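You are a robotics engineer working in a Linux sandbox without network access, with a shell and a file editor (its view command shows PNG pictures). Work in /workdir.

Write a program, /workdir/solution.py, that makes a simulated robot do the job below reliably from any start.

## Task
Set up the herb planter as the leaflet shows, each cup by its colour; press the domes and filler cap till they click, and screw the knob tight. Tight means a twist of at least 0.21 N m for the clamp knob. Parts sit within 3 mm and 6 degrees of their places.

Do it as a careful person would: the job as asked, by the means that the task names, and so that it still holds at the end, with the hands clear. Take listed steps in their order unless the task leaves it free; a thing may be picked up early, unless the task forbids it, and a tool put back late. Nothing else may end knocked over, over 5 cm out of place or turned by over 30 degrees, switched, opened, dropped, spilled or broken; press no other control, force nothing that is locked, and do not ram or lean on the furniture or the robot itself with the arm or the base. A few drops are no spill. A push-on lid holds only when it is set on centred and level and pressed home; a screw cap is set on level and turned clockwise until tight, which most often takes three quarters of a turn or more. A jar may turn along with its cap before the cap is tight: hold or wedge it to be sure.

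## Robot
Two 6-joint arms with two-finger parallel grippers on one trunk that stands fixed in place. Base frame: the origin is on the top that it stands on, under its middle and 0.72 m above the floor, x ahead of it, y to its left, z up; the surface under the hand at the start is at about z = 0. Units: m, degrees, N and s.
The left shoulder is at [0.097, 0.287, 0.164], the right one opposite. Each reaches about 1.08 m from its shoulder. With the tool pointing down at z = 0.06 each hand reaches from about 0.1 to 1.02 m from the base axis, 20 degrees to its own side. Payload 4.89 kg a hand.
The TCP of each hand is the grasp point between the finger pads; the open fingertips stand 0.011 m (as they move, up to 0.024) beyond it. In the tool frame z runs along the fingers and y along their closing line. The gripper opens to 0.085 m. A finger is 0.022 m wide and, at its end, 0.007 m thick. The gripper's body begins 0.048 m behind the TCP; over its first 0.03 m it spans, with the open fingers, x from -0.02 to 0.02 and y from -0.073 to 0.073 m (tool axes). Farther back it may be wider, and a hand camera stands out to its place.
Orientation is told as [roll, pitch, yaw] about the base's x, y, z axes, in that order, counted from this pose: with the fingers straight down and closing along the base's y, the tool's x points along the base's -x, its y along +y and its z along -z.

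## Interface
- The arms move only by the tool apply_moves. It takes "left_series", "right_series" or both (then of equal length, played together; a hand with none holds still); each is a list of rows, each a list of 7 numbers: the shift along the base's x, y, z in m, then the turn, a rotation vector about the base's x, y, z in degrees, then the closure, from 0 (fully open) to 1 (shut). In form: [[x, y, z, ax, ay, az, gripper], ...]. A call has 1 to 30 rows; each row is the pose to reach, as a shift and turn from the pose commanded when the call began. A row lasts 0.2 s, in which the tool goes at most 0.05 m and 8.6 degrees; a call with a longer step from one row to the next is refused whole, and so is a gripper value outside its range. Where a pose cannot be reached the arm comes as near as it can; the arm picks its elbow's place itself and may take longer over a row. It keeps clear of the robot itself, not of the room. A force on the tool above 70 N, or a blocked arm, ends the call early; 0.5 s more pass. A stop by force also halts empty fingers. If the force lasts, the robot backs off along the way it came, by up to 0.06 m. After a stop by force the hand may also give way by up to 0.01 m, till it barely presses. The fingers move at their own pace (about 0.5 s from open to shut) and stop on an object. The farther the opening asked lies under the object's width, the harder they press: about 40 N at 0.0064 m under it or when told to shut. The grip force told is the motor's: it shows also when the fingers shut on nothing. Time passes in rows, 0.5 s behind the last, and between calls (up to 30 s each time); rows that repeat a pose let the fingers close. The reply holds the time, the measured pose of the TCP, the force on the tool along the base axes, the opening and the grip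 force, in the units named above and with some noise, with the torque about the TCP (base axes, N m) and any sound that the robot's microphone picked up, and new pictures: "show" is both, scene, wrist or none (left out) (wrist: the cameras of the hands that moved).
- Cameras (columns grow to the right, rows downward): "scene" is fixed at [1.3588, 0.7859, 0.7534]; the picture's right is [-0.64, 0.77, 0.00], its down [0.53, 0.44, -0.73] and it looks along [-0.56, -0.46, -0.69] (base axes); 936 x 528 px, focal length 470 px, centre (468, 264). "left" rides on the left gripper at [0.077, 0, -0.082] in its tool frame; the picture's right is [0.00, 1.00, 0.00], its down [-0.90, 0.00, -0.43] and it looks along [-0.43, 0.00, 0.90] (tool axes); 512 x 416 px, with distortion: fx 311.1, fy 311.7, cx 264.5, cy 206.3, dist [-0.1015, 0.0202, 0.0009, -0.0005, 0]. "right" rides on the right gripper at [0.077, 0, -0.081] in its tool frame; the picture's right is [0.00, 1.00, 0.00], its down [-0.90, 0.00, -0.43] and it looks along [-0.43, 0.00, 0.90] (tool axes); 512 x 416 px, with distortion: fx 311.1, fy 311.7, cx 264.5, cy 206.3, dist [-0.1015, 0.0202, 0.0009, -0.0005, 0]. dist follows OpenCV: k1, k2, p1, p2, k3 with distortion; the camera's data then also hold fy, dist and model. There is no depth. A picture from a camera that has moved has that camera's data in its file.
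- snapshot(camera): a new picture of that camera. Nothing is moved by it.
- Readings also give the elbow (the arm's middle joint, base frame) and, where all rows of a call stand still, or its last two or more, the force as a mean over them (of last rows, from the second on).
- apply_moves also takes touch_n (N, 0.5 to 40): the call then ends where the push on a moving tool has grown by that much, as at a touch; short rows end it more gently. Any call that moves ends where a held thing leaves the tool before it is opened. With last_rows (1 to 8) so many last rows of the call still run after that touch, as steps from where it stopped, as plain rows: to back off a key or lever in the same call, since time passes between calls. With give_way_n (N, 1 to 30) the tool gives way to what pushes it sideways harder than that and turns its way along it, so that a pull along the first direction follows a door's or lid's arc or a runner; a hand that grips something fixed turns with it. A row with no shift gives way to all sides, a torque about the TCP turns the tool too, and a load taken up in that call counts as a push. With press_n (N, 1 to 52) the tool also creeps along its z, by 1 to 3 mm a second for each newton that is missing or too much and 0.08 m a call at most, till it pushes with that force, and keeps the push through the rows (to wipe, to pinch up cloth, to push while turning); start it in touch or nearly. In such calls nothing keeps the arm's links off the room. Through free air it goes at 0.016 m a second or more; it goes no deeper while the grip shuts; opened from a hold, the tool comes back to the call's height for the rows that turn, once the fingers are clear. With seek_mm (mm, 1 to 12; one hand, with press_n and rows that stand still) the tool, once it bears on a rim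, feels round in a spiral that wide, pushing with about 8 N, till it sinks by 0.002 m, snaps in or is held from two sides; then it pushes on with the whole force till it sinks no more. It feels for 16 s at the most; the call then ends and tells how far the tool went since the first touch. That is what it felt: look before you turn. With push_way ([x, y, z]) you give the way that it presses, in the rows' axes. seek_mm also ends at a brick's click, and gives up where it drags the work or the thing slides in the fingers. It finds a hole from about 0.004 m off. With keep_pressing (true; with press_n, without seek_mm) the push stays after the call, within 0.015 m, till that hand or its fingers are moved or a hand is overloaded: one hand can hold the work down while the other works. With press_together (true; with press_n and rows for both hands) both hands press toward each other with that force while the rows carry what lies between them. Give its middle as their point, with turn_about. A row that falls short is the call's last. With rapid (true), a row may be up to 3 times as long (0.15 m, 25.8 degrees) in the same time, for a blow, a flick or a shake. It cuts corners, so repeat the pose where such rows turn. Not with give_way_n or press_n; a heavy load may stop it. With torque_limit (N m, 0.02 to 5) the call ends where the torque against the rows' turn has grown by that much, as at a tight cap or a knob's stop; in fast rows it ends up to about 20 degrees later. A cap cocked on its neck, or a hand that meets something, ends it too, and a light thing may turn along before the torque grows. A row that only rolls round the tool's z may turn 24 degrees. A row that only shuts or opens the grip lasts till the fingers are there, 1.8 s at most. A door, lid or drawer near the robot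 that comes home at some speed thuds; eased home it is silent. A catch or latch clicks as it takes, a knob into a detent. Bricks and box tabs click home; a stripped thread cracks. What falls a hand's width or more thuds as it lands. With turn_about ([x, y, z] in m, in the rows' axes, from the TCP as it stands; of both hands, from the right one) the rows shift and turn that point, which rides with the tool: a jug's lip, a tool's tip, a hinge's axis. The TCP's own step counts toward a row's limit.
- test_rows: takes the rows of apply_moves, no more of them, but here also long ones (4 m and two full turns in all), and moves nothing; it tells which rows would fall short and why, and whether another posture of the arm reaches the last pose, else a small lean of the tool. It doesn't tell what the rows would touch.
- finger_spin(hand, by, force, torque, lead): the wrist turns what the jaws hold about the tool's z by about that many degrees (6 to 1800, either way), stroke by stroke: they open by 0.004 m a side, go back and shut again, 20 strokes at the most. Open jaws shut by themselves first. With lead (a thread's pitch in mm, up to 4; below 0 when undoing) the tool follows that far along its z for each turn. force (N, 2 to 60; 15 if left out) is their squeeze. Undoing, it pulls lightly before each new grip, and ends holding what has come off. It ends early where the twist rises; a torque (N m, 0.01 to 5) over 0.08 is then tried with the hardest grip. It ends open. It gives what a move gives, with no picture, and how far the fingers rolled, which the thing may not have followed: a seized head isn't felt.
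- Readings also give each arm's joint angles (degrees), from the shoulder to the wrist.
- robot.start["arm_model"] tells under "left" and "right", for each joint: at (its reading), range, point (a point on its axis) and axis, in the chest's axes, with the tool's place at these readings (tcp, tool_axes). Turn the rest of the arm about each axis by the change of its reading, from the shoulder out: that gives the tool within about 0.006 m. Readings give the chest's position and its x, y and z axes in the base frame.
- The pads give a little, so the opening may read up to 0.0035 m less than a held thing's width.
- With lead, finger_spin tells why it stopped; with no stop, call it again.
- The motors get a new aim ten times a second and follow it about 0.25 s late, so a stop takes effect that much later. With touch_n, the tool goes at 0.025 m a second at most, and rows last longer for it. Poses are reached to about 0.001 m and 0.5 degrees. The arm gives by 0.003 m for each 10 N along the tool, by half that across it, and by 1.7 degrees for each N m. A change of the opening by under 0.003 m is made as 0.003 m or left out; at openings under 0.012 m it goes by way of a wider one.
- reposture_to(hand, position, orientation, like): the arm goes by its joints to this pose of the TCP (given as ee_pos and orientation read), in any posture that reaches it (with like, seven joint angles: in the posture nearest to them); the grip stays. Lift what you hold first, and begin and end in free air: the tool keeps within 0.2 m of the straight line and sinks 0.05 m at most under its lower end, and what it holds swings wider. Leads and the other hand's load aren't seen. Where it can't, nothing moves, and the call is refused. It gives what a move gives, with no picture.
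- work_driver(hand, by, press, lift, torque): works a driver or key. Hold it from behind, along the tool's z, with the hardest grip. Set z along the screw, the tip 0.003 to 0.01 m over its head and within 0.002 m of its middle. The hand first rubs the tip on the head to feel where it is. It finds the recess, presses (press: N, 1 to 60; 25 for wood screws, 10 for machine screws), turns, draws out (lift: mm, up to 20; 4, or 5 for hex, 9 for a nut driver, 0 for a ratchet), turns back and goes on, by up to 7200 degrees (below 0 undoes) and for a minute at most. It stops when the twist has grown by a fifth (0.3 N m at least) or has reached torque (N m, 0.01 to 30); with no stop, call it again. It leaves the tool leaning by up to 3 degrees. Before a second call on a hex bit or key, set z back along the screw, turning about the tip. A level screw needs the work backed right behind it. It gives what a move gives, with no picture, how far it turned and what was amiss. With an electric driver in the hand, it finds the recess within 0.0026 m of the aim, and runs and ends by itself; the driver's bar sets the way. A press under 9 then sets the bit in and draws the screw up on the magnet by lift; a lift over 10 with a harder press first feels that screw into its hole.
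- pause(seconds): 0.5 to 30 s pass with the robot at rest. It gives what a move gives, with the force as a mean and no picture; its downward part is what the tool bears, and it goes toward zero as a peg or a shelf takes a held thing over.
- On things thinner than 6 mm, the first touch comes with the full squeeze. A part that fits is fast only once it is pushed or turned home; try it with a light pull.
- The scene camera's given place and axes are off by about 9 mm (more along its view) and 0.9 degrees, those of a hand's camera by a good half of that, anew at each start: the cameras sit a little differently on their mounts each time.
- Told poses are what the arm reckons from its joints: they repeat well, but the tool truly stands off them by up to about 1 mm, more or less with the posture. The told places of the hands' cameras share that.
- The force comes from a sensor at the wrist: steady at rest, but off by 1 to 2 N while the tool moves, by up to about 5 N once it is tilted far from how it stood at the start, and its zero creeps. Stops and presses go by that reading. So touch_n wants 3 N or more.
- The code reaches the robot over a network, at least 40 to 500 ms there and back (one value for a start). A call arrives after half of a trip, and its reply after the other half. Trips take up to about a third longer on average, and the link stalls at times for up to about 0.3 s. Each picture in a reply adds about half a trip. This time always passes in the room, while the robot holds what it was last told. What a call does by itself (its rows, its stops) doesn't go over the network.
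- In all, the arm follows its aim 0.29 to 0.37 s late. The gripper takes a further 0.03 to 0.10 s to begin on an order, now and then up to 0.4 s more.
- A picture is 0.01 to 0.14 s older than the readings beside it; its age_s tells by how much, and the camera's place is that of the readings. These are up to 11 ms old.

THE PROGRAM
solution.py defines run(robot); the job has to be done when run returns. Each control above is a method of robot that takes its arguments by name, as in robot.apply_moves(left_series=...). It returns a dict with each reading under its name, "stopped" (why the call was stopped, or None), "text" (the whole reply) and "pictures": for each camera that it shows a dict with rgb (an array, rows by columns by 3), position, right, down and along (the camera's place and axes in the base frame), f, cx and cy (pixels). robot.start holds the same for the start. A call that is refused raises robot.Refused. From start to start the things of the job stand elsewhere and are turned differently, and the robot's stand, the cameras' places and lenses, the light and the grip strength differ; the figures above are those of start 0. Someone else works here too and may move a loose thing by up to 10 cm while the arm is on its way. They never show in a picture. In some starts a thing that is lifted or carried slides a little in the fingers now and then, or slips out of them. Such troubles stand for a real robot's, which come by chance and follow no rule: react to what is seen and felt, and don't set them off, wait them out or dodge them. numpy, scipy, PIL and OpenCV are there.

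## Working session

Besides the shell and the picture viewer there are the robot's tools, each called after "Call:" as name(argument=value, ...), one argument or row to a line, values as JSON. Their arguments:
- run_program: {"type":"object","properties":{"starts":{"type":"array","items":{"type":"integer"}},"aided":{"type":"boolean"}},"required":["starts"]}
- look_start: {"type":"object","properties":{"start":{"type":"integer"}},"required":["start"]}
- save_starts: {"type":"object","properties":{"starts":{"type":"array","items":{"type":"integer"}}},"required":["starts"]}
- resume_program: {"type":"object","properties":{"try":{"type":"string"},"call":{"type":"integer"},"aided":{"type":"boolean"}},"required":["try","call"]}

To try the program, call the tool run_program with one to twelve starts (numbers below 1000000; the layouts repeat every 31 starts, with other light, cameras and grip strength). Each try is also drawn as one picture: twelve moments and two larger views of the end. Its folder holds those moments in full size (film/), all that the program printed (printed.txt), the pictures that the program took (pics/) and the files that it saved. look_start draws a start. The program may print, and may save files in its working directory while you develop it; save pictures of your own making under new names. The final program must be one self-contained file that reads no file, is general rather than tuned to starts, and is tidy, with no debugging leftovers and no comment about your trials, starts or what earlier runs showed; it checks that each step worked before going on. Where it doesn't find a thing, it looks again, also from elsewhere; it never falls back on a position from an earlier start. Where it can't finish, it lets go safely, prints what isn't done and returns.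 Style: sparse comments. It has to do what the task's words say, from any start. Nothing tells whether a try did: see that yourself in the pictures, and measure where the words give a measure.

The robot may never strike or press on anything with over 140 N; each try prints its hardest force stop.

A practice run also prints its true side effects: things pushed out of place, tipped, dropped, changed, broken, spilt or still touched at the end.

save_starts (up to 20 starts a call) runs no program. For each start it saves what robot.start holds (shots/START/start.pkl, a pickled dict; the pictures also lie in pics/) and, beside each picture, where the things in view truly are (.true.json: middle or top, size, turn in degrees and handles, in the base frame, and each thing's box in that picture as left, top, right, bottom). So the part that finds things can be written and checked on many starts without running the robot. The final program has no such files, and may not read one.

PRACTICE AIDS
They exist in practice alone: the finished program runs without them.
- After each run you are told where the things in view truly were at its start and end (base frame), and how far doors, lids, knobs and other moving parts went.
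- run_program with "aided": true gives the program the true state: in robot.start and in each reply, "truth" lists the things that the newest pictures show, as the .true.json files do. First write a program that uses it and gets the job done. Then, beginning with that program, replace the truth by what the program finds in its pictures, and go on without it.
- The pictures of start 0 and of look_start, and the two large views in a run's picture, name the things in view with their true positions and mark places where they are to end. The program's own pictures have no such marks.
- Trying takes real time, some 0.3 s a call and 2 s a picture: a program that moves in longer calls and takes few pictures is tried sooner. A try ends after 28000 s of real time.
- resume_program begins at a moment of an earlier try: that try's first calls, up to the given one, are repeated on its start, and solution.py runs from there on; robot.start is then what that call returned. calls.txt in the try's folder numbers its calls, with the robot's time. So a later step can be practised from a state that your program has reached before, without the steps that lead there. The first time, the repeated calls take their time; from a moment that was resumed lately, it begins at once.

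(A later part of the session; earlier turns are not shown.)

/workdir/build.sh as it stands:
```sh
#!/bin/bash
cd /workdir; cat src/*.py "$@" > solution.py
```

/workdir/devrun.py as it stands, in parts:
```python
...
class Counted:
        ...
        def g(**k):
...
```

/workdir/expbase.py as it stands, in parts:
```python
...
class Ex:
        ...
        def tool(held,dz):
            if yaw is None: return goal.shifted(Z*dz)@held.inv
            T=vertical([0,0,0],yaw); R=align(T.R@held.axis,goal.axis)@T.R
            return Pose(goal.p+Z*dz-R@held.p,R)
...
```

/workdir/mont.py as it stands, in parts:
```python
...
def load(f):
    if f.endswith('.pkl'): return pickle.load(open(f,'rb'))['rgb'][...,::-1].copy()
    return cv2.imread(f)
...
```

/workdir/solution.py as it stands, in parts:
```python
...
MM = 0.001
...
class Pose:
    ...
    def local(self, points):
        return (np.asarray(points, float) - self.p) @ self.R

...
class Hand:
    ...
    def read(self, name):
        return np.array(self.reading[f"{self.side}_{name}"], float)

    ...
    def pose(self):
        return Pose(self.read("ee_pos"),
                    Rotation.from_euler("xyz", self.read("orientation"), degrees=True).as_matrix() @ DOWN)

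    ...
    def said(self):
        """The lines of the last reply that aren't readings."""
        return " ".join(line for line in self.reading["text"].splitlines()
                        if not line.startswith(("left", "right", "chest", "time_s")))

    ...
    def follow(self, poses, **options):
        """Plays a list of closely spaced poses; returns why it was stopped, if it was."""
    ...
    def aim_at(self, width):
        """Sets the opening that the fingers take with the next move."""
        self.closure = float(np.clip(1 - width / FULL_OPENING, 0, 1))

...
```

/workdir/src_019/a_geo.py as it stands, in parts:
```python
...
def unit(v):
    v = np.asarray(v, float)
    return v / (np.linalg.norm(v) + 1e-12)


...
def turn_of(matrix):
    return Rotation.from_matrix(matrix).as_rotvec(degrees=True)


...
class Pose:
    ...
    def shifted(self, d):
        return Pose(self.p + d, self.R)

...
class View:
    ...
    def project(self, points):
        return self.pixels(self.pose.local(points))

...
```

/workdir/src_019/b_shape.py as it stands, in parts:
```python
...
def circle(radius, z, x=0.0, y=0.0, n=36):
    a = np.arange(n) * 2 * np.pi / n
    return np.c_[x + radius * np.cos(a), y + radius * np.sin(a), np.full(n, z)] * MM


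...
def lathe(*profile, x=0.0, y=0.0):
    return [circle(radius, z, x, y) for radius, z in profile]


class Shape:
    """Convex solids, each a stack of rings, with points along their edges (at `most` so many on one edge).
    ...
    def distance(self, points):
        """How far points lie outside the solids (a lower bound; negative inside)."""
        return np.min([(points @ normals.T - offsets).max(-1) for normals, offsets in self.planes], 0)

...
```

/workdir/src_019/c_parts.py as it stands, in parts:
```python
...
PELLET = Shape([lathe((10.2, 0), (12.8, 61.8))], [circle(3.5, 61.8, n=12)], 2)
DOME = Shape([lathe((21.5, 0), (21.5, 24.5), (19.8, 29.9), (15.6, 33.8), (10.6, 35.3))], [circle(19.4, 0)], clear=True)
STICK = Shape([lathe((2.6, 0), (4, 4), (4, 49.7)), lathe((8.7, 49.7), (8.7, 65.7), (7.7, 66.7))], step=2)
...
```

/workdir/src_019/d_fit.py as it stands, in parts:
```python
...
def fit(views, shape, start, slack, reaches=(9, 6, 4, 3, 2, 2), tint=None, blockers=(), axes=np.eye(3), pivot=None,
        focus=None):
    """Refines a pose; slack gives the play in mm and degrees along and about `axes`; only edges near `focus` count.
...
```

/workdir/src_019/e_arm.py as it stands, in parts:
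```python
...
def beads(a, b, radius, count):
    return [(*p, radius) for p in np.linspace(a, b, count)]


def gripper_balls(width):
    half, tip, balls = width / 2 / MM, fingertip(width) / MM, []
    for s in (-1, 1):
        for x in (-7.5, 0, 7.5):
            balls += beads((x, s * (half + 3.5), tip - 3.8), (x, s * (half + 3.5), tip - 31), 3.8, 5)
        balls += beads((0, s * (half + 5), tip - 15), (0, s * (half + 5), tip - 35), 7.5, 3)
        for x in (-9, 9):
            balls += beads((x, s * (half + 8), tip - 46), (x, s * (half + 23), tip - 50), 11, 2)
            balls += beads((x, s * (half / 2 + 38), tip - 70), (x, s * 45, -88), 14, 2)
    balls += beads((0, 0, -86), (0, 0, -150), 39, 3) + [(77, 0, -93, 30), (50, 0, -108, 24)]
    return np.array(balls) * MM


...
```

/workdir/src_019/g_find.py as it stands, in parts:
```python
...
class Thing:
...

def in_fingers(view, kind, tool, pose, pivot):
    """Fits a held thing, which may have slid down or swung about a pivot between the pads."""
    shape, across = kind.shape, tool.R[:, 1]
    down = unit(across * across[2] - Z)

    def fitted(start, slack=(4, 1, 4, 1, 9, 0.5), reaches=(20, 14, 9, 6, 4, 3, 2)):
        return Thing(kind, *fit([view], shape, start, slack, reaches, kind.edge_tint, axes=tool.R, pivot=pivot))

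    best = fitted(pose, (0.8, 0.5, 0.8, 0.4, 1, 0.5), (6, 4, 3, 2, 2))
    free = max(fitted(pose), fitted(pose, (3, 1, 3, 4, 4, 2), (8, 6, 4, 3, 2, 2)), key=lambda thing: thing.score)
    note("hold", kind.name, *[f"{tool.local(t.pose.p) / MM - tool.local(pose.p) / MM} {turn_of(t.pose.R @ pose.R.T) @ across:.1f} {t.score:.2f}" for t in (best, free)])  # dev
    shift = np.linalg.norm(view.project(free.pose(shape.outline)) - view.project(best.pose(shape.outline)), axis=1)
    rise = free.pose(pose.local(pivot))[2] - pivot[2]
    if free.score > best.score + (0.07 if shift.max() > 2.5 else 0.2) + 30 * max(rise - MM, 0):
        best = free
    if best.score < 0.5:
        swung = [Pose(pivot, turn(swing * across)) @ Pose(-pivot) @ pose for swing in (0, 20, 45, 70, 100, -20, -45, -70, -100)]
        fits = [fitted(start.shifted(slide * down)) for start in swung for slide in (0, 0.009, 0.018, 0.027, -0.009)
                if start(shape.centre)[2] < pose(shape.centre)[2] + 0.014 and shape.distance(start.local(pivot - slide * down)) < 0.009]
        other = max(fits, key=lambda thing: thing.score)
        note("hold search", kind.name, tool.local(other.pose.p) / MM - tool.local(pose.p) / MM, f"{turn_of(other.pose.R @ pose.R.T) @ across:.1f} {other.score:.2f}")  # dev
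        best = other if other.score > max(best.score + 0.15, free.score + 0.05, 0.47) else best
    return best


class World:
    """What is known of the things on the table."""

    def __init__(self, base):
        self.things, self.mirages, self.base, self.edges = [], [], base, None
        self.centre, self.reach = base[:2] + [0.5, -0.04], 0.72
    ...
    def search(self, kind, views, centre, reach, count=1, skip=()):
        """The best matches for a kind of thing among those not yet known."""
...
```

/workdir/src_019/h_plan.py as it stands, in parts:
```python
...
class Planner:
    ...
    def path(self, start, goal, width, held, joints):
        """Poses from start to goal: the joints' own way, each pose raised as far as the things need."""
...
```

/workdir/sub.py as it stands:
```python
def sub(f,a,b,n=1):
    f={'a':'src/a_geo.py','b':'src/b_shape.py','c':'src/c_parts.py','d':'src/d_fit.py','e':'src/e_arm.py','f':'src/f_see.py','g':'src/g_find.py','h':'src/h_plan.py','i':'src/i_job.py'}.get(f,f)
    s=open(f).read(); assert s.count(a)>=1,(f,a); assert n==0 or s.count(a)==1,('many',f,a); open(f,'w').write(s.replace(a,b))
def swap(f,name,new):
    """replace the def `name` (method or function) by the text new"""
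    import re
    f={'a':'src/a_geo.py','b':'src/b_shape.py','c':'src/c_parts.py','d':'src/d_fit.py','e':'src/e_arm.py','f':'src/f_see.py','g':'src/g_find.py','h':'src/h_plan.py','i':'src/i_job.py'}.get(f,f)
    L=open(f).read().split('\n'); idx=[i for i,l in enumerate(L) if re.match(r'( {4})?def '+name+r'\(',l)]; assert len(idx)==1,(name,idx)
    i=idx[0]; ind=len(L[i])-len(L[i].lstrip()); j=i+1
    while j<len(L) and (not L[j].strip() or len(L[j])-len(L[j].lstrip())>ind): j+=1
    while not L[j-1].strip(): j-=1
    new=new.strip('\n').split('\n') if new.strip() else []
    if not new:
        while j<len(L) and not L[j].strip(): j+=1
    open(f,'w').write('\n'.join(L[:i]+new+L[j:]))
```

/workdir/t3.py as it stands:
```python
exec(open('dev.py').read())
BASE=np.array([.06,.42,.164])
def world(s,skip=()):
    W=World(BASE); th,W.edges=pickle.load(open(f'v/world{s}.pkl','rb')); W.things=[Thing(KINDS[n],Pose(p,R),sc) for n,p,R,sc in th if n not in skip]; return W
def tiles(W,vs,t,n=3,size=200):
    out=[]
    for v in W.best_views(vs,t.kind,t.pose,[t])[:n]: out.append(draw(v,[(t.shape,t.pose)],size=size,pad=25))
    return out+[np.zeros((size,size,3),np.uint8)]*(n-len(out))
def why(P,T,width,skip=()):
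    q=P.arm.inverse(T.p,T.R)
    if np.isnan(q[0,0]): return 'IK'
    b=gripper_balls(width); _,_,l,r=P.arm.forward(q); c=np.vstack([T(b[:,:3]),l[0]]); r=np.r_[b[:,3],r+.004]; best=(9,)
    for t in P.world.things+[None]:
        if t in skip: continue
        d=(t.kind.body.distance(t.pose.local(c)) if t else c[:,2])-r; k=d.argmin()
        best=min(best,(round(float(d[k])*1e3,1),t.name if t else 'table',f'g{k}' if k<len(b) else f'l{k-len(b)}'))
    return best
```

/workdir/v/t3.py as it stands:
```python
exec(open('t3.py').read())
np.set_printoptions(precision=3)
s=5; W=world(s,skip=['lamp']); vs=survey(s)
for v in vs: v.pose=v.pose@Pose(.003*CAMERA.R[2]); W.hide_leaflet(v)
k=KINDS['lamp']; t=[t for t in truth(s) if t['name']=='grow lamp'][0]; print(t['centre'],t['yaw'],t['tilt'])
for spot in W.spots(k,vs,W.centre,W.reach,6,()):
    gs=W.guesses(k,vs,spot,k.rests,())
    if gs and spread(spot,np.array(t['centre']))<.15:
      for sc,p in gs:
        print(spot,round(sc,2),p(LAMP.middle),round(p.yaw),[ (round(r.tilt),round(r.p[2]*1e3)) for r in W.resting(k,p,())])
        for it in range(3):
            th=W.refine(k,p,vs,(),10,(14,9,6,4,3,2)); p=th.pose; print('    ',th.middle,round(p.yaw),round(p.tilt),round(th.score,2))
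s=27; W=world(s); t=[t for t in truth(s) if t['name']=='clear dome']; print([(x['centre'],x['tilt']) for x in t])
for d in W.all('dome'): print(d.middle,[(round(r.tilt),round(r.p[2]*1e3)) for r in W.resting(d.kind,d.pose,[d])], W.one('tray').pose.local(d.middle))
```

```bash
cd /workdir && cat > v/probe.py <<'EOF'

def note(*a): print(*a)
def run(robot):
    import pickle
    np.set_printoptions(precision=2, suppress=True, linewidth=200)
    robot.start.setdefault("arm_model", pickle.load(open("/workdir/arm_model.pkl", "rb")))
    hand = Hand(robot, "left"); hand.aim_at(0.0334)
    print(hand.read("joint angles"), hand.read("elbow"), hand.width, hand.read("force"), hand.read("moment"))
    start = hand.pose
    hand.follow([start] * 3); f0, m0 = hand.read("force"), hand.read("moment")
    for d in np.arange(3, 80, 3):
        hand.follow([start @ Pose(d * MM * Z)] * 3)
        f, m = (hand.read("force") - f0) @ start.R, (hand.read("moment") - m0) @ start.R
        print(d, start.local(hand.pose.p) / MM, f, m, np.cross(f, m) / (f @ f + 1e-9) / MM, hand.said[:80])
    robot.snapshot(camera="scene"); robot.snapshot(camera="left")
EOF
./build.sh v/probe.py; tail -3 solution.py
```

```text
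        f, m = (hand.read("force") - f0) @ start.R, (hand.read("moment") - m0) @ start.R
        print(d, start.local(hand.pose.p) / MM, f, m, np.cross(f, m) / (f @ f + 1e-9) / MM, hand.said[:80])
    robot.snapshot(camera="scene"); robot.snapshot(camera="left")
```

Call:
resume_program(
  try="019_start205",
  call=421,
)

```text
start 205: the program ran to its end; ended at 781 s after 29 calls; force stops 0; side effects: planter tank is still touched; picture: runs/020_start205/film.png
truly, at the start (base frame, m): planter tank middle [0.574, 0.356, 0.04], turned 48.0 degrees; water pump middle [0.927, 0.267, 0.033], turned -83.0 degrees; planter deck middle [0.305, 0.131, 0.023], turned -51.0 degrees; purple pod cup middle [0.888, 0.524, 0.036], turned 45.0 degrees; seed pellet middle [0.66, 0.212, 0.031], turned 121.0 degrees; yellow pod cup middle [0.695, 0.551, 0.018], turned 54.0 degrees; seed pellet middle [0.895, 0.423, 0.039], turned 45.0 degrees; orange pod cup middle [0.719, 0.767, 0.028], turned 70.0 degrees; seed pellet middle [0.941, 0.47, 0.039], turned 45.0 degrees; blue pod cup middle [0.833, 0.451, 0.036], turned -135.0 degrees; seed pellet middle [1.067, 0.398, 0.031], turned 140.0 degrees; level stick middle [0.742, 0.395, 0.007], turned 53.0 degrees; lamp post middle [0.527, 0.07, 0.108], turned 36.0 degrees; grow lamp middle [0.674, 0.08, 0.013], turned 45.0 degrees; clear dome middle [0.707, 0.254, 0.018], turned 8.0 degrees; clear dome middle [1.124, 0.568, 0.018], turned -139.0 degrees
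truly, at the end (base frame, m): planter tank middle [0.576, 0.356, 0.04], turned 47.0 degrees; planter deck middle [0.588, 0.346, 0.087], turned 47.0 degrees; purple pod cup middle [0.552, 0.259, 0.065], turned 2.0 degrees; yellow pod cup middle [0.671, 0.39, 0.065], turned 11.0 degrees; seed pellet middle [0.623, 0.433, 0.072], turned 48.0 degrees; orange pod cup middle [0.624, 0.432, 0.065], turned 58.0 degrees; seed pellet middle [0.671, 0.39, 0.072], turned 47.0 degrees; seed pellet middle [0.551, 0.258, 0.072], turned 128.0 degrees; level stick middle [0.786, 0.28, 0.007], turned 62.0 degrees; lamp post middle [0.527, 0.069, 0.108], turned 36.0 degrees; grow lamp middle [0.674, 0.08, 0.013], turned 45.0 degrees; clear dome middle [0.505, 0.302, 0.104], turned 10.0 degrees; clear dome middle [0.552, 0.259, 0.104], turned -124.0 degrees; clear dome middle [0.624, 0.432, 0.104], turned 152.0 degrees; clear dome middle [0.671, 0.39, 0.104], turned -106.0 degrees; filler cap middle [0.997, 0.41, 0.02], turned -155.0 degrees
[ -9.9  25.2   0.  112.  162.5  70.1 144.5] [0.24 0.44 0.55] 0.0331 [ 0.   0.1 -0.8] [-0.06 -0.05 -0.01]
3 [0.28 0.33 3.  ] [-0.04  0.1  -0.26] [-0.01  0.01 -0.  ] [10.62 21.63  6.66] 
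6 [-0.76 -0.36  6.12] [ 0.    0.68 -0.35] [ 0.1  -0.01  0.  ] [  -6.13  -57.97 -113.69] 
9 [0.41 0.47 9.08] [-0.31  0.1   0.16] [-0.    0.03 -0.03] [-60.25 -63.27 -73.78] 
12 [ 0.24 -0.33 11.56] [-0.42 -0.43  0.21] [-0.06  0.06 -0.03] [  -2.81  -59.73 -131.09] 
15 [ 0.08 -0.07 14.75] [ 0.01  0.17 -0.93] [ 0.    0.01 -0.02] [ 1.28 -3.03 -0.53] 
18 [-0.12 -0.06 18.4 ] [ 0.37 -0.06 -0.01] [-0.02 -0.06 -0.01] [   2.36   31.04 -158.12] 
21 [-0.06  0.21 20.79] [-0.23  0.49 -0.85] [ 0.05  0.02 -0.02] [  5.26 -44.56 -27.19] 
24 [ 0.13  0.37 23.73] [-0.28 -0.01 -0.65] [-0.03  0.03 -0.02] [ 43.96  30.71 -19.7 ] 
27 [ 0.8   0.07 26.27] [ 0.62  0.16 -3.03] [ 0.02 -0.19 -0.02] [-59.99  -5.3  -12.62] 
30 [ 0.95  0.15 27.65] [ 2.86  2.19 -9.04] [ 0.3  -0.65 -0.09] [-64.32 -26.13 -26.69] 
33 [ 1.06 -0.17 28.89] [  6.55   2.72 -18.17] [ 0.48 -1.45 -0.09] [-69.74 -21.55 -28.39] 
36 [ 1.82  0.5  31.49] [ 11.06   4.69 -25.72] [ 0.8  -2.24 -0.11] [-72.2  -23.91 -35.41] 
39 [ 2.66 -0.32 33.18] [ 18.91   5.68 -37.32] [ 1.04 -3.47 -0.06] [-72.93 -21.12 -40.16] 
42 [-7.06  0.7  59.28] [ 2.01  4.49 -2.03] [ 0.53 -0.32 -0.2 ] [ -55.36  -23.56 -106.78] 
45 [-0.19 -1.18 45.41] [-0.45  1.13  0.43] [ 0.11  0.06 -0.  ] [-17.11  28.4  -92.02] 
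48 [ 0.61 -0.02 48.26] [-0.11  0.96 -0.3 ] [ 0.12  0.01 -0.01] [  -3.15  -36.65 -115.13] 
51 [-0.48 -0.33 51.  ] [ 0.01  0.6  -0.46] [ 0.06 -0.   -0.01] [-13.13 -47.46 -61.98] 
54 [ 0.24  0.75 53.45] [-1.49 -0.21 -0.69] [-0.06  0.2  -0.02] [  51.19    1.96 -111.34] 
57 [-0.2  -0.61 57.06] [-0.03  0.14 -0.02] [-0.01 -0.03 -0.02] [-137.09  -18.62   91.43] 
60 [-0.14  0.43 60.75] [ 0.07  0.32 -0.42] [ 0.03 -0.01 -0.01] [-23.4  -34.8  -30.86] 
63 [ 0.02 -0.39 62.02] [ 0.3   0.36 -0.52] [ 0.02 -0.05 -0.01] [-65.04 -18.7  -50.  ] 
66 [ 0.57 -0.03 66.36] [-0.15  0.66 -0.79] [ 0.09  0.   -0.  ] [  0.62 -64.32 -53.81] 
69 [-0.65  0.91 69.37] [-0.67  0.42 -0.65] [ 0.06  0.07 -0.01] [ 37.98 -42.28 -66.25] 
72 [ 0.23 -0.5  71.44] [-0.19 -0.3  -0.24] [-0.06  0.02 -0.  ] [  35.42   79.86 -128.1 ] 
75 [ 0.92 -0.35 72.46] [ 0.28  1.63 -7.23] [ 0.21 -0.35 -0.06] [-48.17 -27.93  -8.15] 
78 [ 0.52 -0.28 73.63] [  0.03   1.67 -18.22] [ 0.25 -0.89 -0.05] [-48.41 -13.82  -1.33]
```

```bash
cd /workdir; cat > v/t80.py <<'EOF'
import glob,re,numpy as np,collections
A=collections.defaultdict(list)
for f in sorted(glob.glob('runs/01[7-9]_*/log.txt')):
    for l in open(f):
        w=l.split()
        if 'STEP' in l: step=w[5] if w[5] not in('blue','orange','yellow','purple') else 'cup'
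        if len(w)>3 and w[2] in('anchor','host','confirm'): A[(step,w[2],w[3] if w[3] not in('blue','orange','yellow','purple') else 'cup')].append((float(w[-1]),f[14:17]+':'+w[0]))
        if len(w)>3 and w[2]=='hold' and w[3]!='search':
            m=re.match(r'(\d+) \d+s hold (\w+) \[(.*?)\] (\S+) (\S+) \[(.*?)\] (\S+) (\S+)',l); A[(step,'hold','')].append((max(float(m[5]),float(m[8])),f[14:17]+':'+w[0]))
for k,v in sorted(A.items(),key=lambda kv:kv[0][1]):
    v.sort(); print(*k,len(v),'med',v[len(v)//2][0],'p10',v[len(v)//10][0],' '.join(f'{a}@{b}' for a,b in v[:7]))
EOF
python v/t80.py; cat tplan.py
```

```text
pump anchor tank 78 med 0.83 p10 0.71 0.56@198:43 0.59@204:57 0.6@136:43 0.61@143:129 0.63@207:43 0.66@143:57 0.67@143:126
deck anchor tank 79 med 0.88 p10 0.83 0.41@125:191 0.49@125:133 0.75@125:64 0.81@125:130 0.82@127:58 0.82@203:95 0.82@203:98
cup anchor deck 192 med 0.78 p10 0.72 0.64@198:81 0.65@135:185 0.67@200:173 0.68@135:142 0.68@135:182 0.7@206:194 0.71@125:248
pellet anchor deck 197 med 0.8 p10 0.72 0.64@125:308 0.64@125:311 0.67@198:161 0.68@127:177 0.68@127:180 0.68@128:180 0.68@132:180
dome anchor deck 223 med 0.76 p10 0.65 0.16@124:525 0.45@135:404 0.46@200:309 0.55@124:340 0.57@127:274 0.58@127:298 0.58@128:266
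dome anchor tank 1 med 0.14 p10 0.14 0.14@124:525
stick anchor deck 43 med 0.72 p10 0.6 0.51@202:629 0.55@202:632 0.57@203:459 0.58@135:426 0.6@135:429 0.6@198:366 0.6@201:395
cap anchor deck 49 med 0.75 p10 0.61 0.3@205:543 0.33@205:546 0.35@205:608 0.59@127:426 0.61@199:424 0.61@205:619 0.65@127:423
post anchor deck 37 med 0.83 p10 0.74 0.48@135:572 0.49@135:489 0.52@135:643 0.74@127:461 0.74@202:665 0.76@128:449 0.76@204:476
lamp anchor deck 71 med 0.87 p10 0.79 0.19@143:205 0.65@135:667 0.69@135:670 0.73@204:501 0.74@160:147 0.75@136:355 0.77@141:110
knob anchor deck 68 med 0.79 p10 0.64 0.6@139:142 0.6@203:553 0.61@204:522 0.62@130:503 0.63@130:506 0.64@129:605 0.64@135:691
lamp anchor tank 1 med 0.27 p10 0.27 0.27@143:205
cap anchor tank 3 med 0.35 p10 0.34 0.34@205:546 0.35@205:608 0.36@205:543
pump confirm pump 36 med 0.72 p10 0.65 0.58@129:86 0.65@127:48 0.65@132:48 0.65@143:137 0.66@136:48 0.66@207:49 0.68@135:63
deck confirm deck 36 med 0.86 p10 0.83 0.63@139:72 0.78@140:204 0.82@155:104 0.83@129:104 0.83@160:102 0.83@200:70 0.84@131:91
cup confirm cup 96 med 0.76 p10 0.71 0.63@127:109 0.65@130:110 0.67@203:206 0.7@125:256 0.71@126:133 0.71@129:126 0.71@130:129
pellet confirm pellet 101 med 0.55 p10 0.42 0.21@204:283 0.22@127:256 0.24@203:310 0.26@205:270 0.3@199:244 0.35@206:282 0.36@203:250
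dome confirm dome 97 med 0.66 p10 0.61 0.39@200:286 0.39@207:466 0.43@200:662 0.46@207:282 0.58@129:379 0.59@130:312 0.6@130:354
stick confirm stick 21 med 0.74 p10 0.69 0.56@135:437 0.64@125:521 0.69@127:413 0.69@201:404 0.71@129:434 0.72@131:409 0.72@203:468
cap confirm cap 22 med 0.73 p10 0.68 0.67@129:533 0.68@134:454 0.68@198:423 0.68@203:490 0.7@132:403 0.71@126:515 0.71@128:419
post confirm post 34 med 0.8 p10 0.36 0.22@202:680 0.3@202:676 0.31@135:657 0.36@143:195 0.66@129:574 0.73@130:474 0.73@198:465
lamp confirm lamp 32 med 0.48 p10 0.43 0.37@136:366 0.41@127:490 0.42@139:129 0.43@204:509 0.44@132:463 0.45@138:115 0.45@140:284
pump hold  95 med 0.74 p10 0.61 0.33@140:43 0.38@140:40 0.46@140:138 0.46@140:60 0.46@143:57 0.47@140:135 0.5@140:57
deck hold  80 med 0.66 p10 0.61 0.57@204:77 0.59@138:62 0.59@199:61 0.6@130:60 0.6@142:78 0.6@200:59 0.61@126:62
cup hold  208 med 0.64 p10 0.6 0.45@203:149 0.56@203:183 0.57@198:119 0.58@129:159 0.58@134:162 0.58@135:166 0.58@200:122
pellet hold  192 med 0.68 p10 0.63 0.52@127:244 0.54@135:269 0.58@127:247 0.61@126:210 0.61@127:180 0.61@199:213 0.62@124:244
dome hold  292 med 0.52 p10 0.35 0.02@207:693 0.05@200:597 0.06@200:533 0.07@200:481 0.08@200:478 0.08@207:623 0.08@207:626
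stick hold  68 med 0.77 p10 0.66 0.58@132:366 0.58@134:421 0.6@132:369 0.61@135:426 0.61@135:429 0.63@204:415 0.66@134:424
cap hold  60 med 0.65 p10 0.58 0.45@129:491 0.51@129:522 0.52@129:474 0.53@135:448 0.57@130:411 0.58@127:423 0.58@128:411
knob hold  92 med 0.72 p10 0.64 0.49@199:499 0.58@144:99 0.6@127:447 0.6@143:169 0.63@135:691 0.64@128:435 0.64@129:549
post hold  36 med 0.78 p10 0.71 0.14@202:665 0.5@203:506 0.68@129:563 0.71@127:461 0.73@130:466 0.74@132:434 0.74@140:228
lamp hold  75 med 0.68 p10 0.6 0.56@141:110 0.57@127:485 0.59@143:208 0.59@143:210 0.6@125:594 0.6@129:584 0.6@131:497
pellet host cup 197 med 0.72 p10 0.65 0.44@203:300 0.49@203:303 0.52@199:233 0.53@127:260 0.53@204:271 0.54@209:210 0.55@201:204
dome host cup 223 med 0.64 p10 0.4 0.06@124:525 0.06@207:455 0.1@207:492 0.11@207:458 0.13@207:557 0.14@207:554 0.15@207:489
post host tank 37 med 0.71 p10 0.17 0.0@131:473 0.11@135:489 0.15@135:572 0.17@135:643 0.22@140:228 0.48@209:460 0.57@134:471
lamp host post 71 med 0.0 p10 0.0 0.0@125:594 0.0@125:597 0.0@127:485 0.0@128:474 0.0@129:587 0.0@130:487 0.0@131:497
knob host post 68 med 0.39 p10 0.0 0.0@125:616 0.0@127:504 0.0@128:492 0.0@128:564 0.0@129:605 0.0@130:506 0.0@131:518
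exec(open('t3.py').read())
import time
def setup(s):
    W=world(s); arm=Kinematics(raw(s)['start'],'left'); return W,arm,Planner(W,arm)
if __name__=='__main__':
 for s in map(int,sys.argv[1:]):
    W,arm,P=setup(s); near=np.array([0,20,80,90,90,0.]); out=[]; t0=time.time(); L=W.one('leaflet'); L0=L.pose
    for seat in SEATS:
        c=[t for t in W.all(seat.part) if not t.home]
        c.sort(key=lambda t:(not P.can_do(t,seat),spread(t.middle,arm.base))); t=c[0]
        if not P.can_do(t,seat):
            res=[]
            for name,d in (('back',Y),('bl',unit(Y-X)),('br',unit(Y+X)),('l',-X),('r',X)):
                for k in (2,4,6,8,10,13,16,20):
                    L.pose=L0@Pose(d*k/100)
                    if P.can_do(t,seat): res.append(f'{name}{k}'); break
            L.pose=L0; out.append(f'{seat.part}(r{spread(t.middle,arm.base):.2f}):'+','.join(res))
        h=W.one(seat.host).pose; t.pose=Pose(h(seat.place.p),about_z(h.yaw)); t.home=True
    print(s,f'{time.time()-t0:.0f}s base gap{LEAFLET.distance(L0.local([.06,.42,0.002]))*100:.0f}',L0.local([.06,.42,0])[:2].round(2),*out,flush=True)
```

```bash
cd /workdir && grep -H "host post" runs/019_*/log.txt | cut -c10-90 | awk '{printf "%s %s; ", $1, $NF} END{print ""}'; python lk.py 0.78 3 019_start204:501:post,lamp 019_start209:460:post,tank 018_start140:228:post,tank 018_start143:195:post,tank 017_start135:643,657:post,tank
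```

```text
start198/log.txt:475 0.00; start198/log.txt:478 0.00; start198/log.txt:494 0.64; start198/log.txt:497 0.00; start199/log.txt:477 0.78; start199/log.txt:480 0.00; start199/log.txt:496 0.52; start199/log.txt:499 0.00; start200/log.txt:839 0.68; start200/log.txt:842 0.00; start200/log.txt:860 0.57; start200/log.txt:863 0.00; start200/log.txt:923 0.56; start200/log.txt:926 0.00; start201/log.txt:480 0.74; start201/log.txt:483 0.00; start201/log.txt:500 0.55; start201/log.txt:503 0.00; start203/log.txt:530 0.70; start203/log.txt:533 0.00; start203/log.txt:553 0.56; start203/log.txt:556 0.00; start204/log.txt:498 0.68; start204/log.txt:501 0.00; start204/log.txt:519 0.61; start204/log.txt:522 0.00; start205/log.txt:803 0.67; start205/log.txt:806 0.00; start205/log.txt:824 0.57; start205/log.txt:827 0.00; start206/log.txt:538 0.79; start206/log.txt:541 0.00; start206/log.txt:558 0.57; start206/log.txt:561 0.00; start208/log.txt:457 0.71; start208/log.txt:460 0.00; start208/log.txt:479 0.53; start208/log.txt:482 0.00; start209/log.txt:478 0.62; start209/log.txt:481 0.00; start209/log.txt:499 0.41; start209/log.txt:502 0.00; 
```

View /workdir/v/m.png

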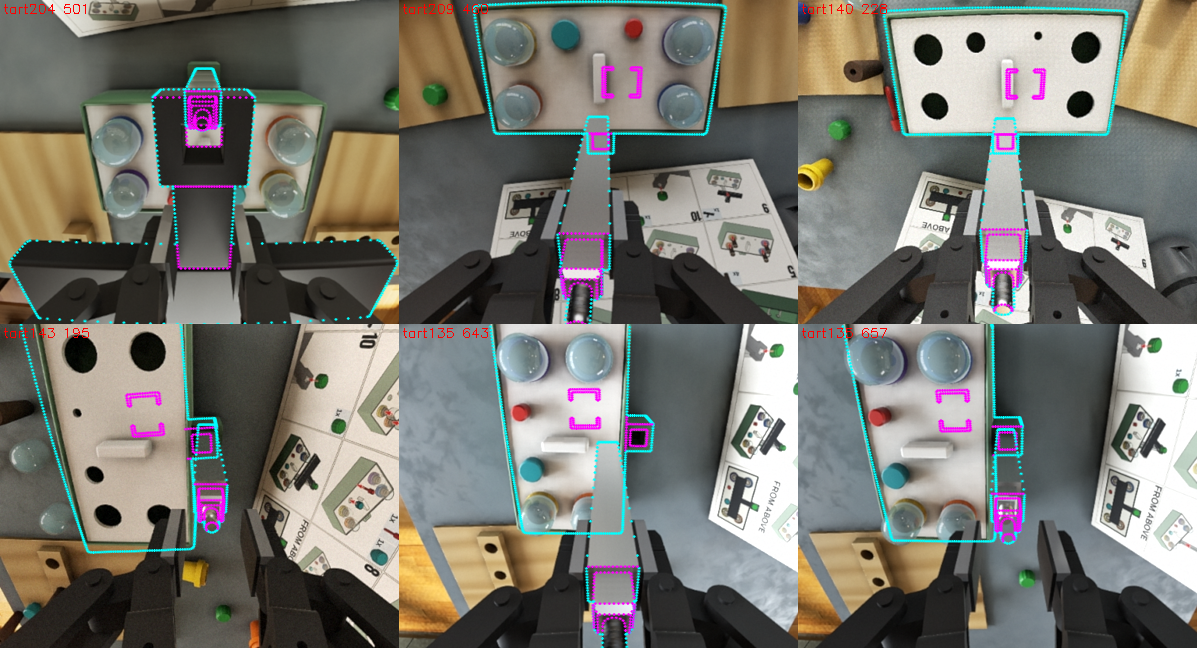

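```bash
cd /workdir && cat > v/t81.py <<'EOF'
import glob,re,pickle,os,numpy as np
tot=0
for f in sorted(glob.glob('runs/01[3-9]_*/log.txt')):
    L=open(f).read().splitlines(); k=0
    for i,l in enumerate(L):
        if re.search(r's grip ',l): k+=1; g=l.split(); tot+=1
        if 'slipped out' in l:
            n=int(l.split()[0]); d=os.path.dirname(f)
            m=min([int(os.path.basename(x)[:-4]) for x in glob.glob(d+'/looks/*.pkl') if int(os.path.basename(x)[:-4])>n] or [0])
            if not m: continue
            s=pickle.load(open(f'{d}/looks/{m:03d}.pkl','rb'))['state']; p=[t[1] for t in s['things'] if t[3]==0]; tank=[t[1] for t in s['things'] if t[0]=='tank'][0]
            nxt=next((x for x in L[i:] if 'look_for' in x),'')
            print(f[5:-8],g[3],'carry#',k,'calls after grip',n-int(g[0]),'dt',int(l.split()[1][:-1])-int(g[1][:-1]),'at',np.round(p[:1],2),'tank d',np.round(np.linalg.norm((p[0]-tank)[:2]),2) if p else '',re.sub(r'np.float64|array','',nxt)[18:70])
print(tot)
EOF
python v/t81.py; grep -l "sight post.*tilt [89][0-9]" runs/*/log.txt
```

```text
013_start26 deck carry# 2 calls after grip 1 dt 2 at [] tank d  eck [(([0.2, 0.1, 0. ]), (0.8235761673559012))]
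013_start5 pump carry# 1 calls after grip 7 dt 16 at [] tank d  ump [(([0.7, 0.2, 0. ]), (0.6893478372410491))]
014_start5 post carry# 7 calls after grip 8 dt 20 at [] tank d  post [(([ 0.3, -0.4,  0.1]), (0.6515418208085477))]
016_start1 lamp carry# 2 calls after grip 1 dt 2 at [] tank d  amp [(([ 0.4, -0.1,  0. ]), (0.8258788432737771))]
016_start1 knob carry# 5 calls after grip 14 dt 22 at [] tank d  knob [(([0.7, 0.6, 0. ]), (0.25192328239950235))]
016_start11 knob carry# 4 calls after grip 14 dt 25 at [] tank d  knob []
016_start3 knob carry# 4 calls after grip 27 dt 49 at [] tank d  knob [(([0.5, 0.3, 0. ]), (0.44511125521874534))]
016_start7 lamp carry# 2 calls after grip 1 dt 2 at [] tank d  amp [(([0.4, 0. , 0. ]), (0.7326267701632272))]
016_start7 knob carry# 6 calls after grip 11 dt 23 at [] tank d  knob [(([0.7, 0.4, 0. ]), (0.48355325211449673))]
016_start8 knob carry# 4 calls after grip 11 dt 19 at [] tank d  knob [(([0.7, 0.6, 0. ]), (0.3287867611435473))]
016_start9 knob carry# 4 calls after grip 13 dt 23 at [] tank d  knob []
017_start131 cap carry# 16 calls after grip 1 dt 1 at [] tank d  cap [(([0.6, 0.8, 0. ]), (0.8727123416092697))]
018_start137 pump carry# 1 calls after grip 2 dt 3 at [] tank d  ump [(([0.5, 0.2, 0. ]), (0.5893879138012568))]
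018_start140 lamp carry# 8 calls after grip 1 dt 1 at [] tank d  lamp [(([0.4, 0.1, 0. ]), (0.7681394864461952))]
019_start201 deck carry# 2 calls after grip 1 dt 2 at [] tank d  eck [(([0.3, 0.1, 0. ]), (0.8748021240517029))]
019_start203 pump carry# 1 calls after grip 2 dt 3 at [] tank d  ump [(([0.7, 0.2, 0. ]), (0.691360039846979))]
019_start203 deck carry# 3 calls after grip 1 dt 2 at [] tank d  eck [(([0.3, 0.1, 0. ]), (0.9050431317203927))]
019_start206 pump carry# 1 calls after grip 2 dt 5 at [] tank d  ump [(([0.8, 0.7, 0. ]), (0.7516333506511652))]
019_start206 purple carry# 8 calls after grip 2 dt 3 at [] tank d  purple [(([0.9, 0.5, 0. ]), (0.8149074619147167))]
019_start206 dome carry# 15 calls after grip 2 dt 4 at [] tank d  dome [(([0.8, 0.3, 0. ]), (0.645745686620145))]
019_start206 stick carry# 20 calls after grip 2 dt 6 at [] tank d  stick [(([0.8, 0.7, 0. ]), (0.9007263687098065))]
933
runs/014_start5/log.txt
runs/019_start202/log.txt
```

```bash
cd /workdir && cat > v/e1.py <<'EOF'
from sub import *
sub('e','''        balls += beads((0, s * (half + 5), tip - 15), (0, s * (half + 5), tip - 35), 7.5, 3)
''','''        balls += [(x, s * (half + y), tip - 1.5, 1.6) for x in (-9.7, 9.7) for y in (1.6, 5.5)]
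        balls += beads((0, s * (half + 5), tip - 15), (0, s * (half + 5), tip - 35), 7.5, 3)
''')
sub('e','''    balls += beads((0, 0, -86), (0, 0, -150), 39, 3) + [(77, 0, -93, 30), (50, 0, -108, 24)]
''','''    balls += [(*point, 13) for point in circle(46, -89, n=16) / MM]
    balls += [(0, 0, -86, 39), (0, 0, -115, 55), (0, 0, -150, 50), (77, 0, -93, 30), (50, 0, -108, 24)]
''')
sub('c','''DOME = Shape([lathe((21.5, 0), (21.5, 24.5), (19.8, 29.9), (15.6, 33.8), (10.6, 35.3))], [circle(19.4, 0)], clear=True)''',
'''DOME = Shape([lathe((21.3, 0), (21.3, 24.5), (20, 29.9), (15.9, 33.8), (10.6, 35.4))], [circle(18.9, 0)], clear=True)''')
swap('g','in_fingers','''
def in_fingers(view, kind, tool, pose, pivot):
    """Fits a held thing, which may have slid down or swung about a pivot between the pads."""
    shape, across = kind.shape, tool.R[:, 1]
    down = unit(across * across[2] - Z)

    def fitted(start, slack=(4, 1, 4, 1, 9, 0.5), reaches=(20, 14, 9, 6, 4, 3, 2)):
        return Thing(kind, *fit([view], shape, start, slack, reaches, kind.edge_tint, axes=tool.R, pivot=pivot))

    best = fitted(pose, (0.8, 0.5, 0.8, 0.4, 1, 0.5), (6, 4, 3, 2, 2))
    if shape.clear:  # What shows through it would mislead a wider fit.
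        note("hold", kind.name, f"{tool.local(best.pose.p) / MM - tool.local(pose.p) / MM} {best.score:.2f}")  # dev
        return best
    free = max(fitted(pose), fitted(pose, (3, 1, 3, 4, 4, 2), (8, 6, 4, 3, 2, 2)), key=lambda thing: thing.score)
    note("hold", kind.name, *[f"{tool.local(t.pose.p) / MM - tool.local(pose.p) / MM} {turn_of(t.pose.R @ pose.R.T) @ across:.1f} {t.score:.2f}" for t in (best, free)])  # dev
    shift = np.linalg.norm(view.project(free.pose(shape.outline)) - view.project(best.pose(shape.outline)), axis=1)
    rise = free.pose(pose.local(pivot))[2] - pivot[2]
    if free.score > best.score + (0.07 if shift.max() > 2.5 else 0.2) + 30 * max(rise - MM, 0):
        best = free
    if best.score < 0.52:
        step = 7 if kind.name == "post" else 20
        swung = [pose.turned(swing * across, pivot) for swing in step * np.arange(-(105 // step), 105 // step + 1)]
        fits = [fitted(start.shifted(slide * down)) for start in swung for slide in np.arange(-0.009, 0.046, 0.009)
                if start(shape.centre)[2] < pose(shape.centre)[2] + shape.size / 5 + 0.005
                and shape.distance(start.local(pivot - slide * down)) < 0.009]
        other = max(fits, key=lambda thing: thing.score)
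        note("hold search", kind.name, len(fits), tool.local(other.pose.p) / MM - tool.local(pose.p) / MM, f"{turn_of(other.pose.R @ pose.R.T) @ across:.1f} {other.score:.2f}")  # dev
        best = other if other.score > max(best.score + 0.15, free.score + 0.05, 0.47) else best
    return best
''')
EOF
python v/e1.py 2>&1 || (cd /workdir && PYTHONPATH=. python v/e1.py); sed -n 1,94p src/a_geo.py
```

```text
"""Assembles the herb planter: pump, deck, cups, pellets, domes, stick, cap, post, lamp, knob."""
import contextlib
import heapq
import itertools
import re

import cv2
import numpy as np
from scipy import ndimage
from scipy.optimize import linprog
from scipy.spatial import ConvexHull
from scipy.spatial.transform import Rotation

MM = 0.001
X, Y, Z = np.eye(3)
DOWN = np.diag([-1.0, 1.0, -1.0])

# Hue and its half-width, then the ranges of saturation and log brightness, all relative to the table's grey.
TINTS = {"blue": (-133, 20, 0.14, 9, -9, 9), "purple": (-80, 28, 0.11, 9, -9, 9), "yellow": (47, 16, 0.28, 9, -9, 9),
         "orange": (16, 10, 0.32, 9, -9, 9), "red": (0, 8, 0.2, 9, -1.3, 9), "teal": (180, 22, 0.1, 9, -9, 9),
         "lime": (120, 22, 0.17, 9, -1.1, 9), "green": (115, 36, 0.05, 0.21, -9, 9),
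         "brown": (19, 10, 0.11, 0.33, -9, -0.25), "wood": (33, 13, 0.11, 0.28, -0.8, 9)}


# ---------------------------------------------------------------- geometry

def unit(v):
    v = np.asarray(v, float)
    return v / (np.linalg.norm(v) + 1e-12)


def turn(vector):
    return Rotation.from_rotvec(vector, degrees=True).as_matrix()


def turn_of(matrix):
    return Rotation.from_matrix(matrix).as_rotvec(degrees=True)


def about_z(degrees):
    return turn([0, 0, degrees])


def angle_between(a, b):
    return np.degrees(np.arccos(np.clip(unit(a) @ unit(b), -1, 1)))


def align(a, b):
    """The shortest rotation that takes direction a to b."""
    axis = np.cross(a, b)
    if np.linalg.norm(axis) < 1e-9:
        axis = np.cross(a, [0.36, 0.48, 0.8])
    return turn(unit(axis) * angle_between(a, b))


def heading(v):
    return np.degrees(np.arctan2(v[1], v[0]))


def wrap(degrees, period=360):
    return (degrees + period / 2) % period - period / 2


def spread(a, b):
    return np.linalg.norm((np.asarray(a) - b)[..., :2], axis=-1)


class Pose:
    def __init__(self, p=(0, 0, 0), R=np.eye(3)):
        self.p, self.R = np.array(p, float), np.array(R, float)

    def __matmul__(self, other):
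        return Pose(self.R @ other.p + self.p, self.R @ other.R)

    def __call__(self, points):
        return np.asarray(points, float) @ self.R.T + self.p

    def local(self, points):
        return (np.asarray(points, float) - self.p) @ self.R

    def shifted(self, d):
        return Pose(self.p + d, self.R)

    def nudged(self, step):
        return self @ Pose(step[:3], Rotation.from_rotvec(step[3:]).as_matrix())

    def toward(self, other, t):
        return Pose(self.p + t * (other.p - self.p), turn(t * turn_of(other.R @ self.R.T)) @ self.R)

    @property
    def inv(self):
        return Pose(-self.R.T @ self.p, self.R.T)

    @property
```

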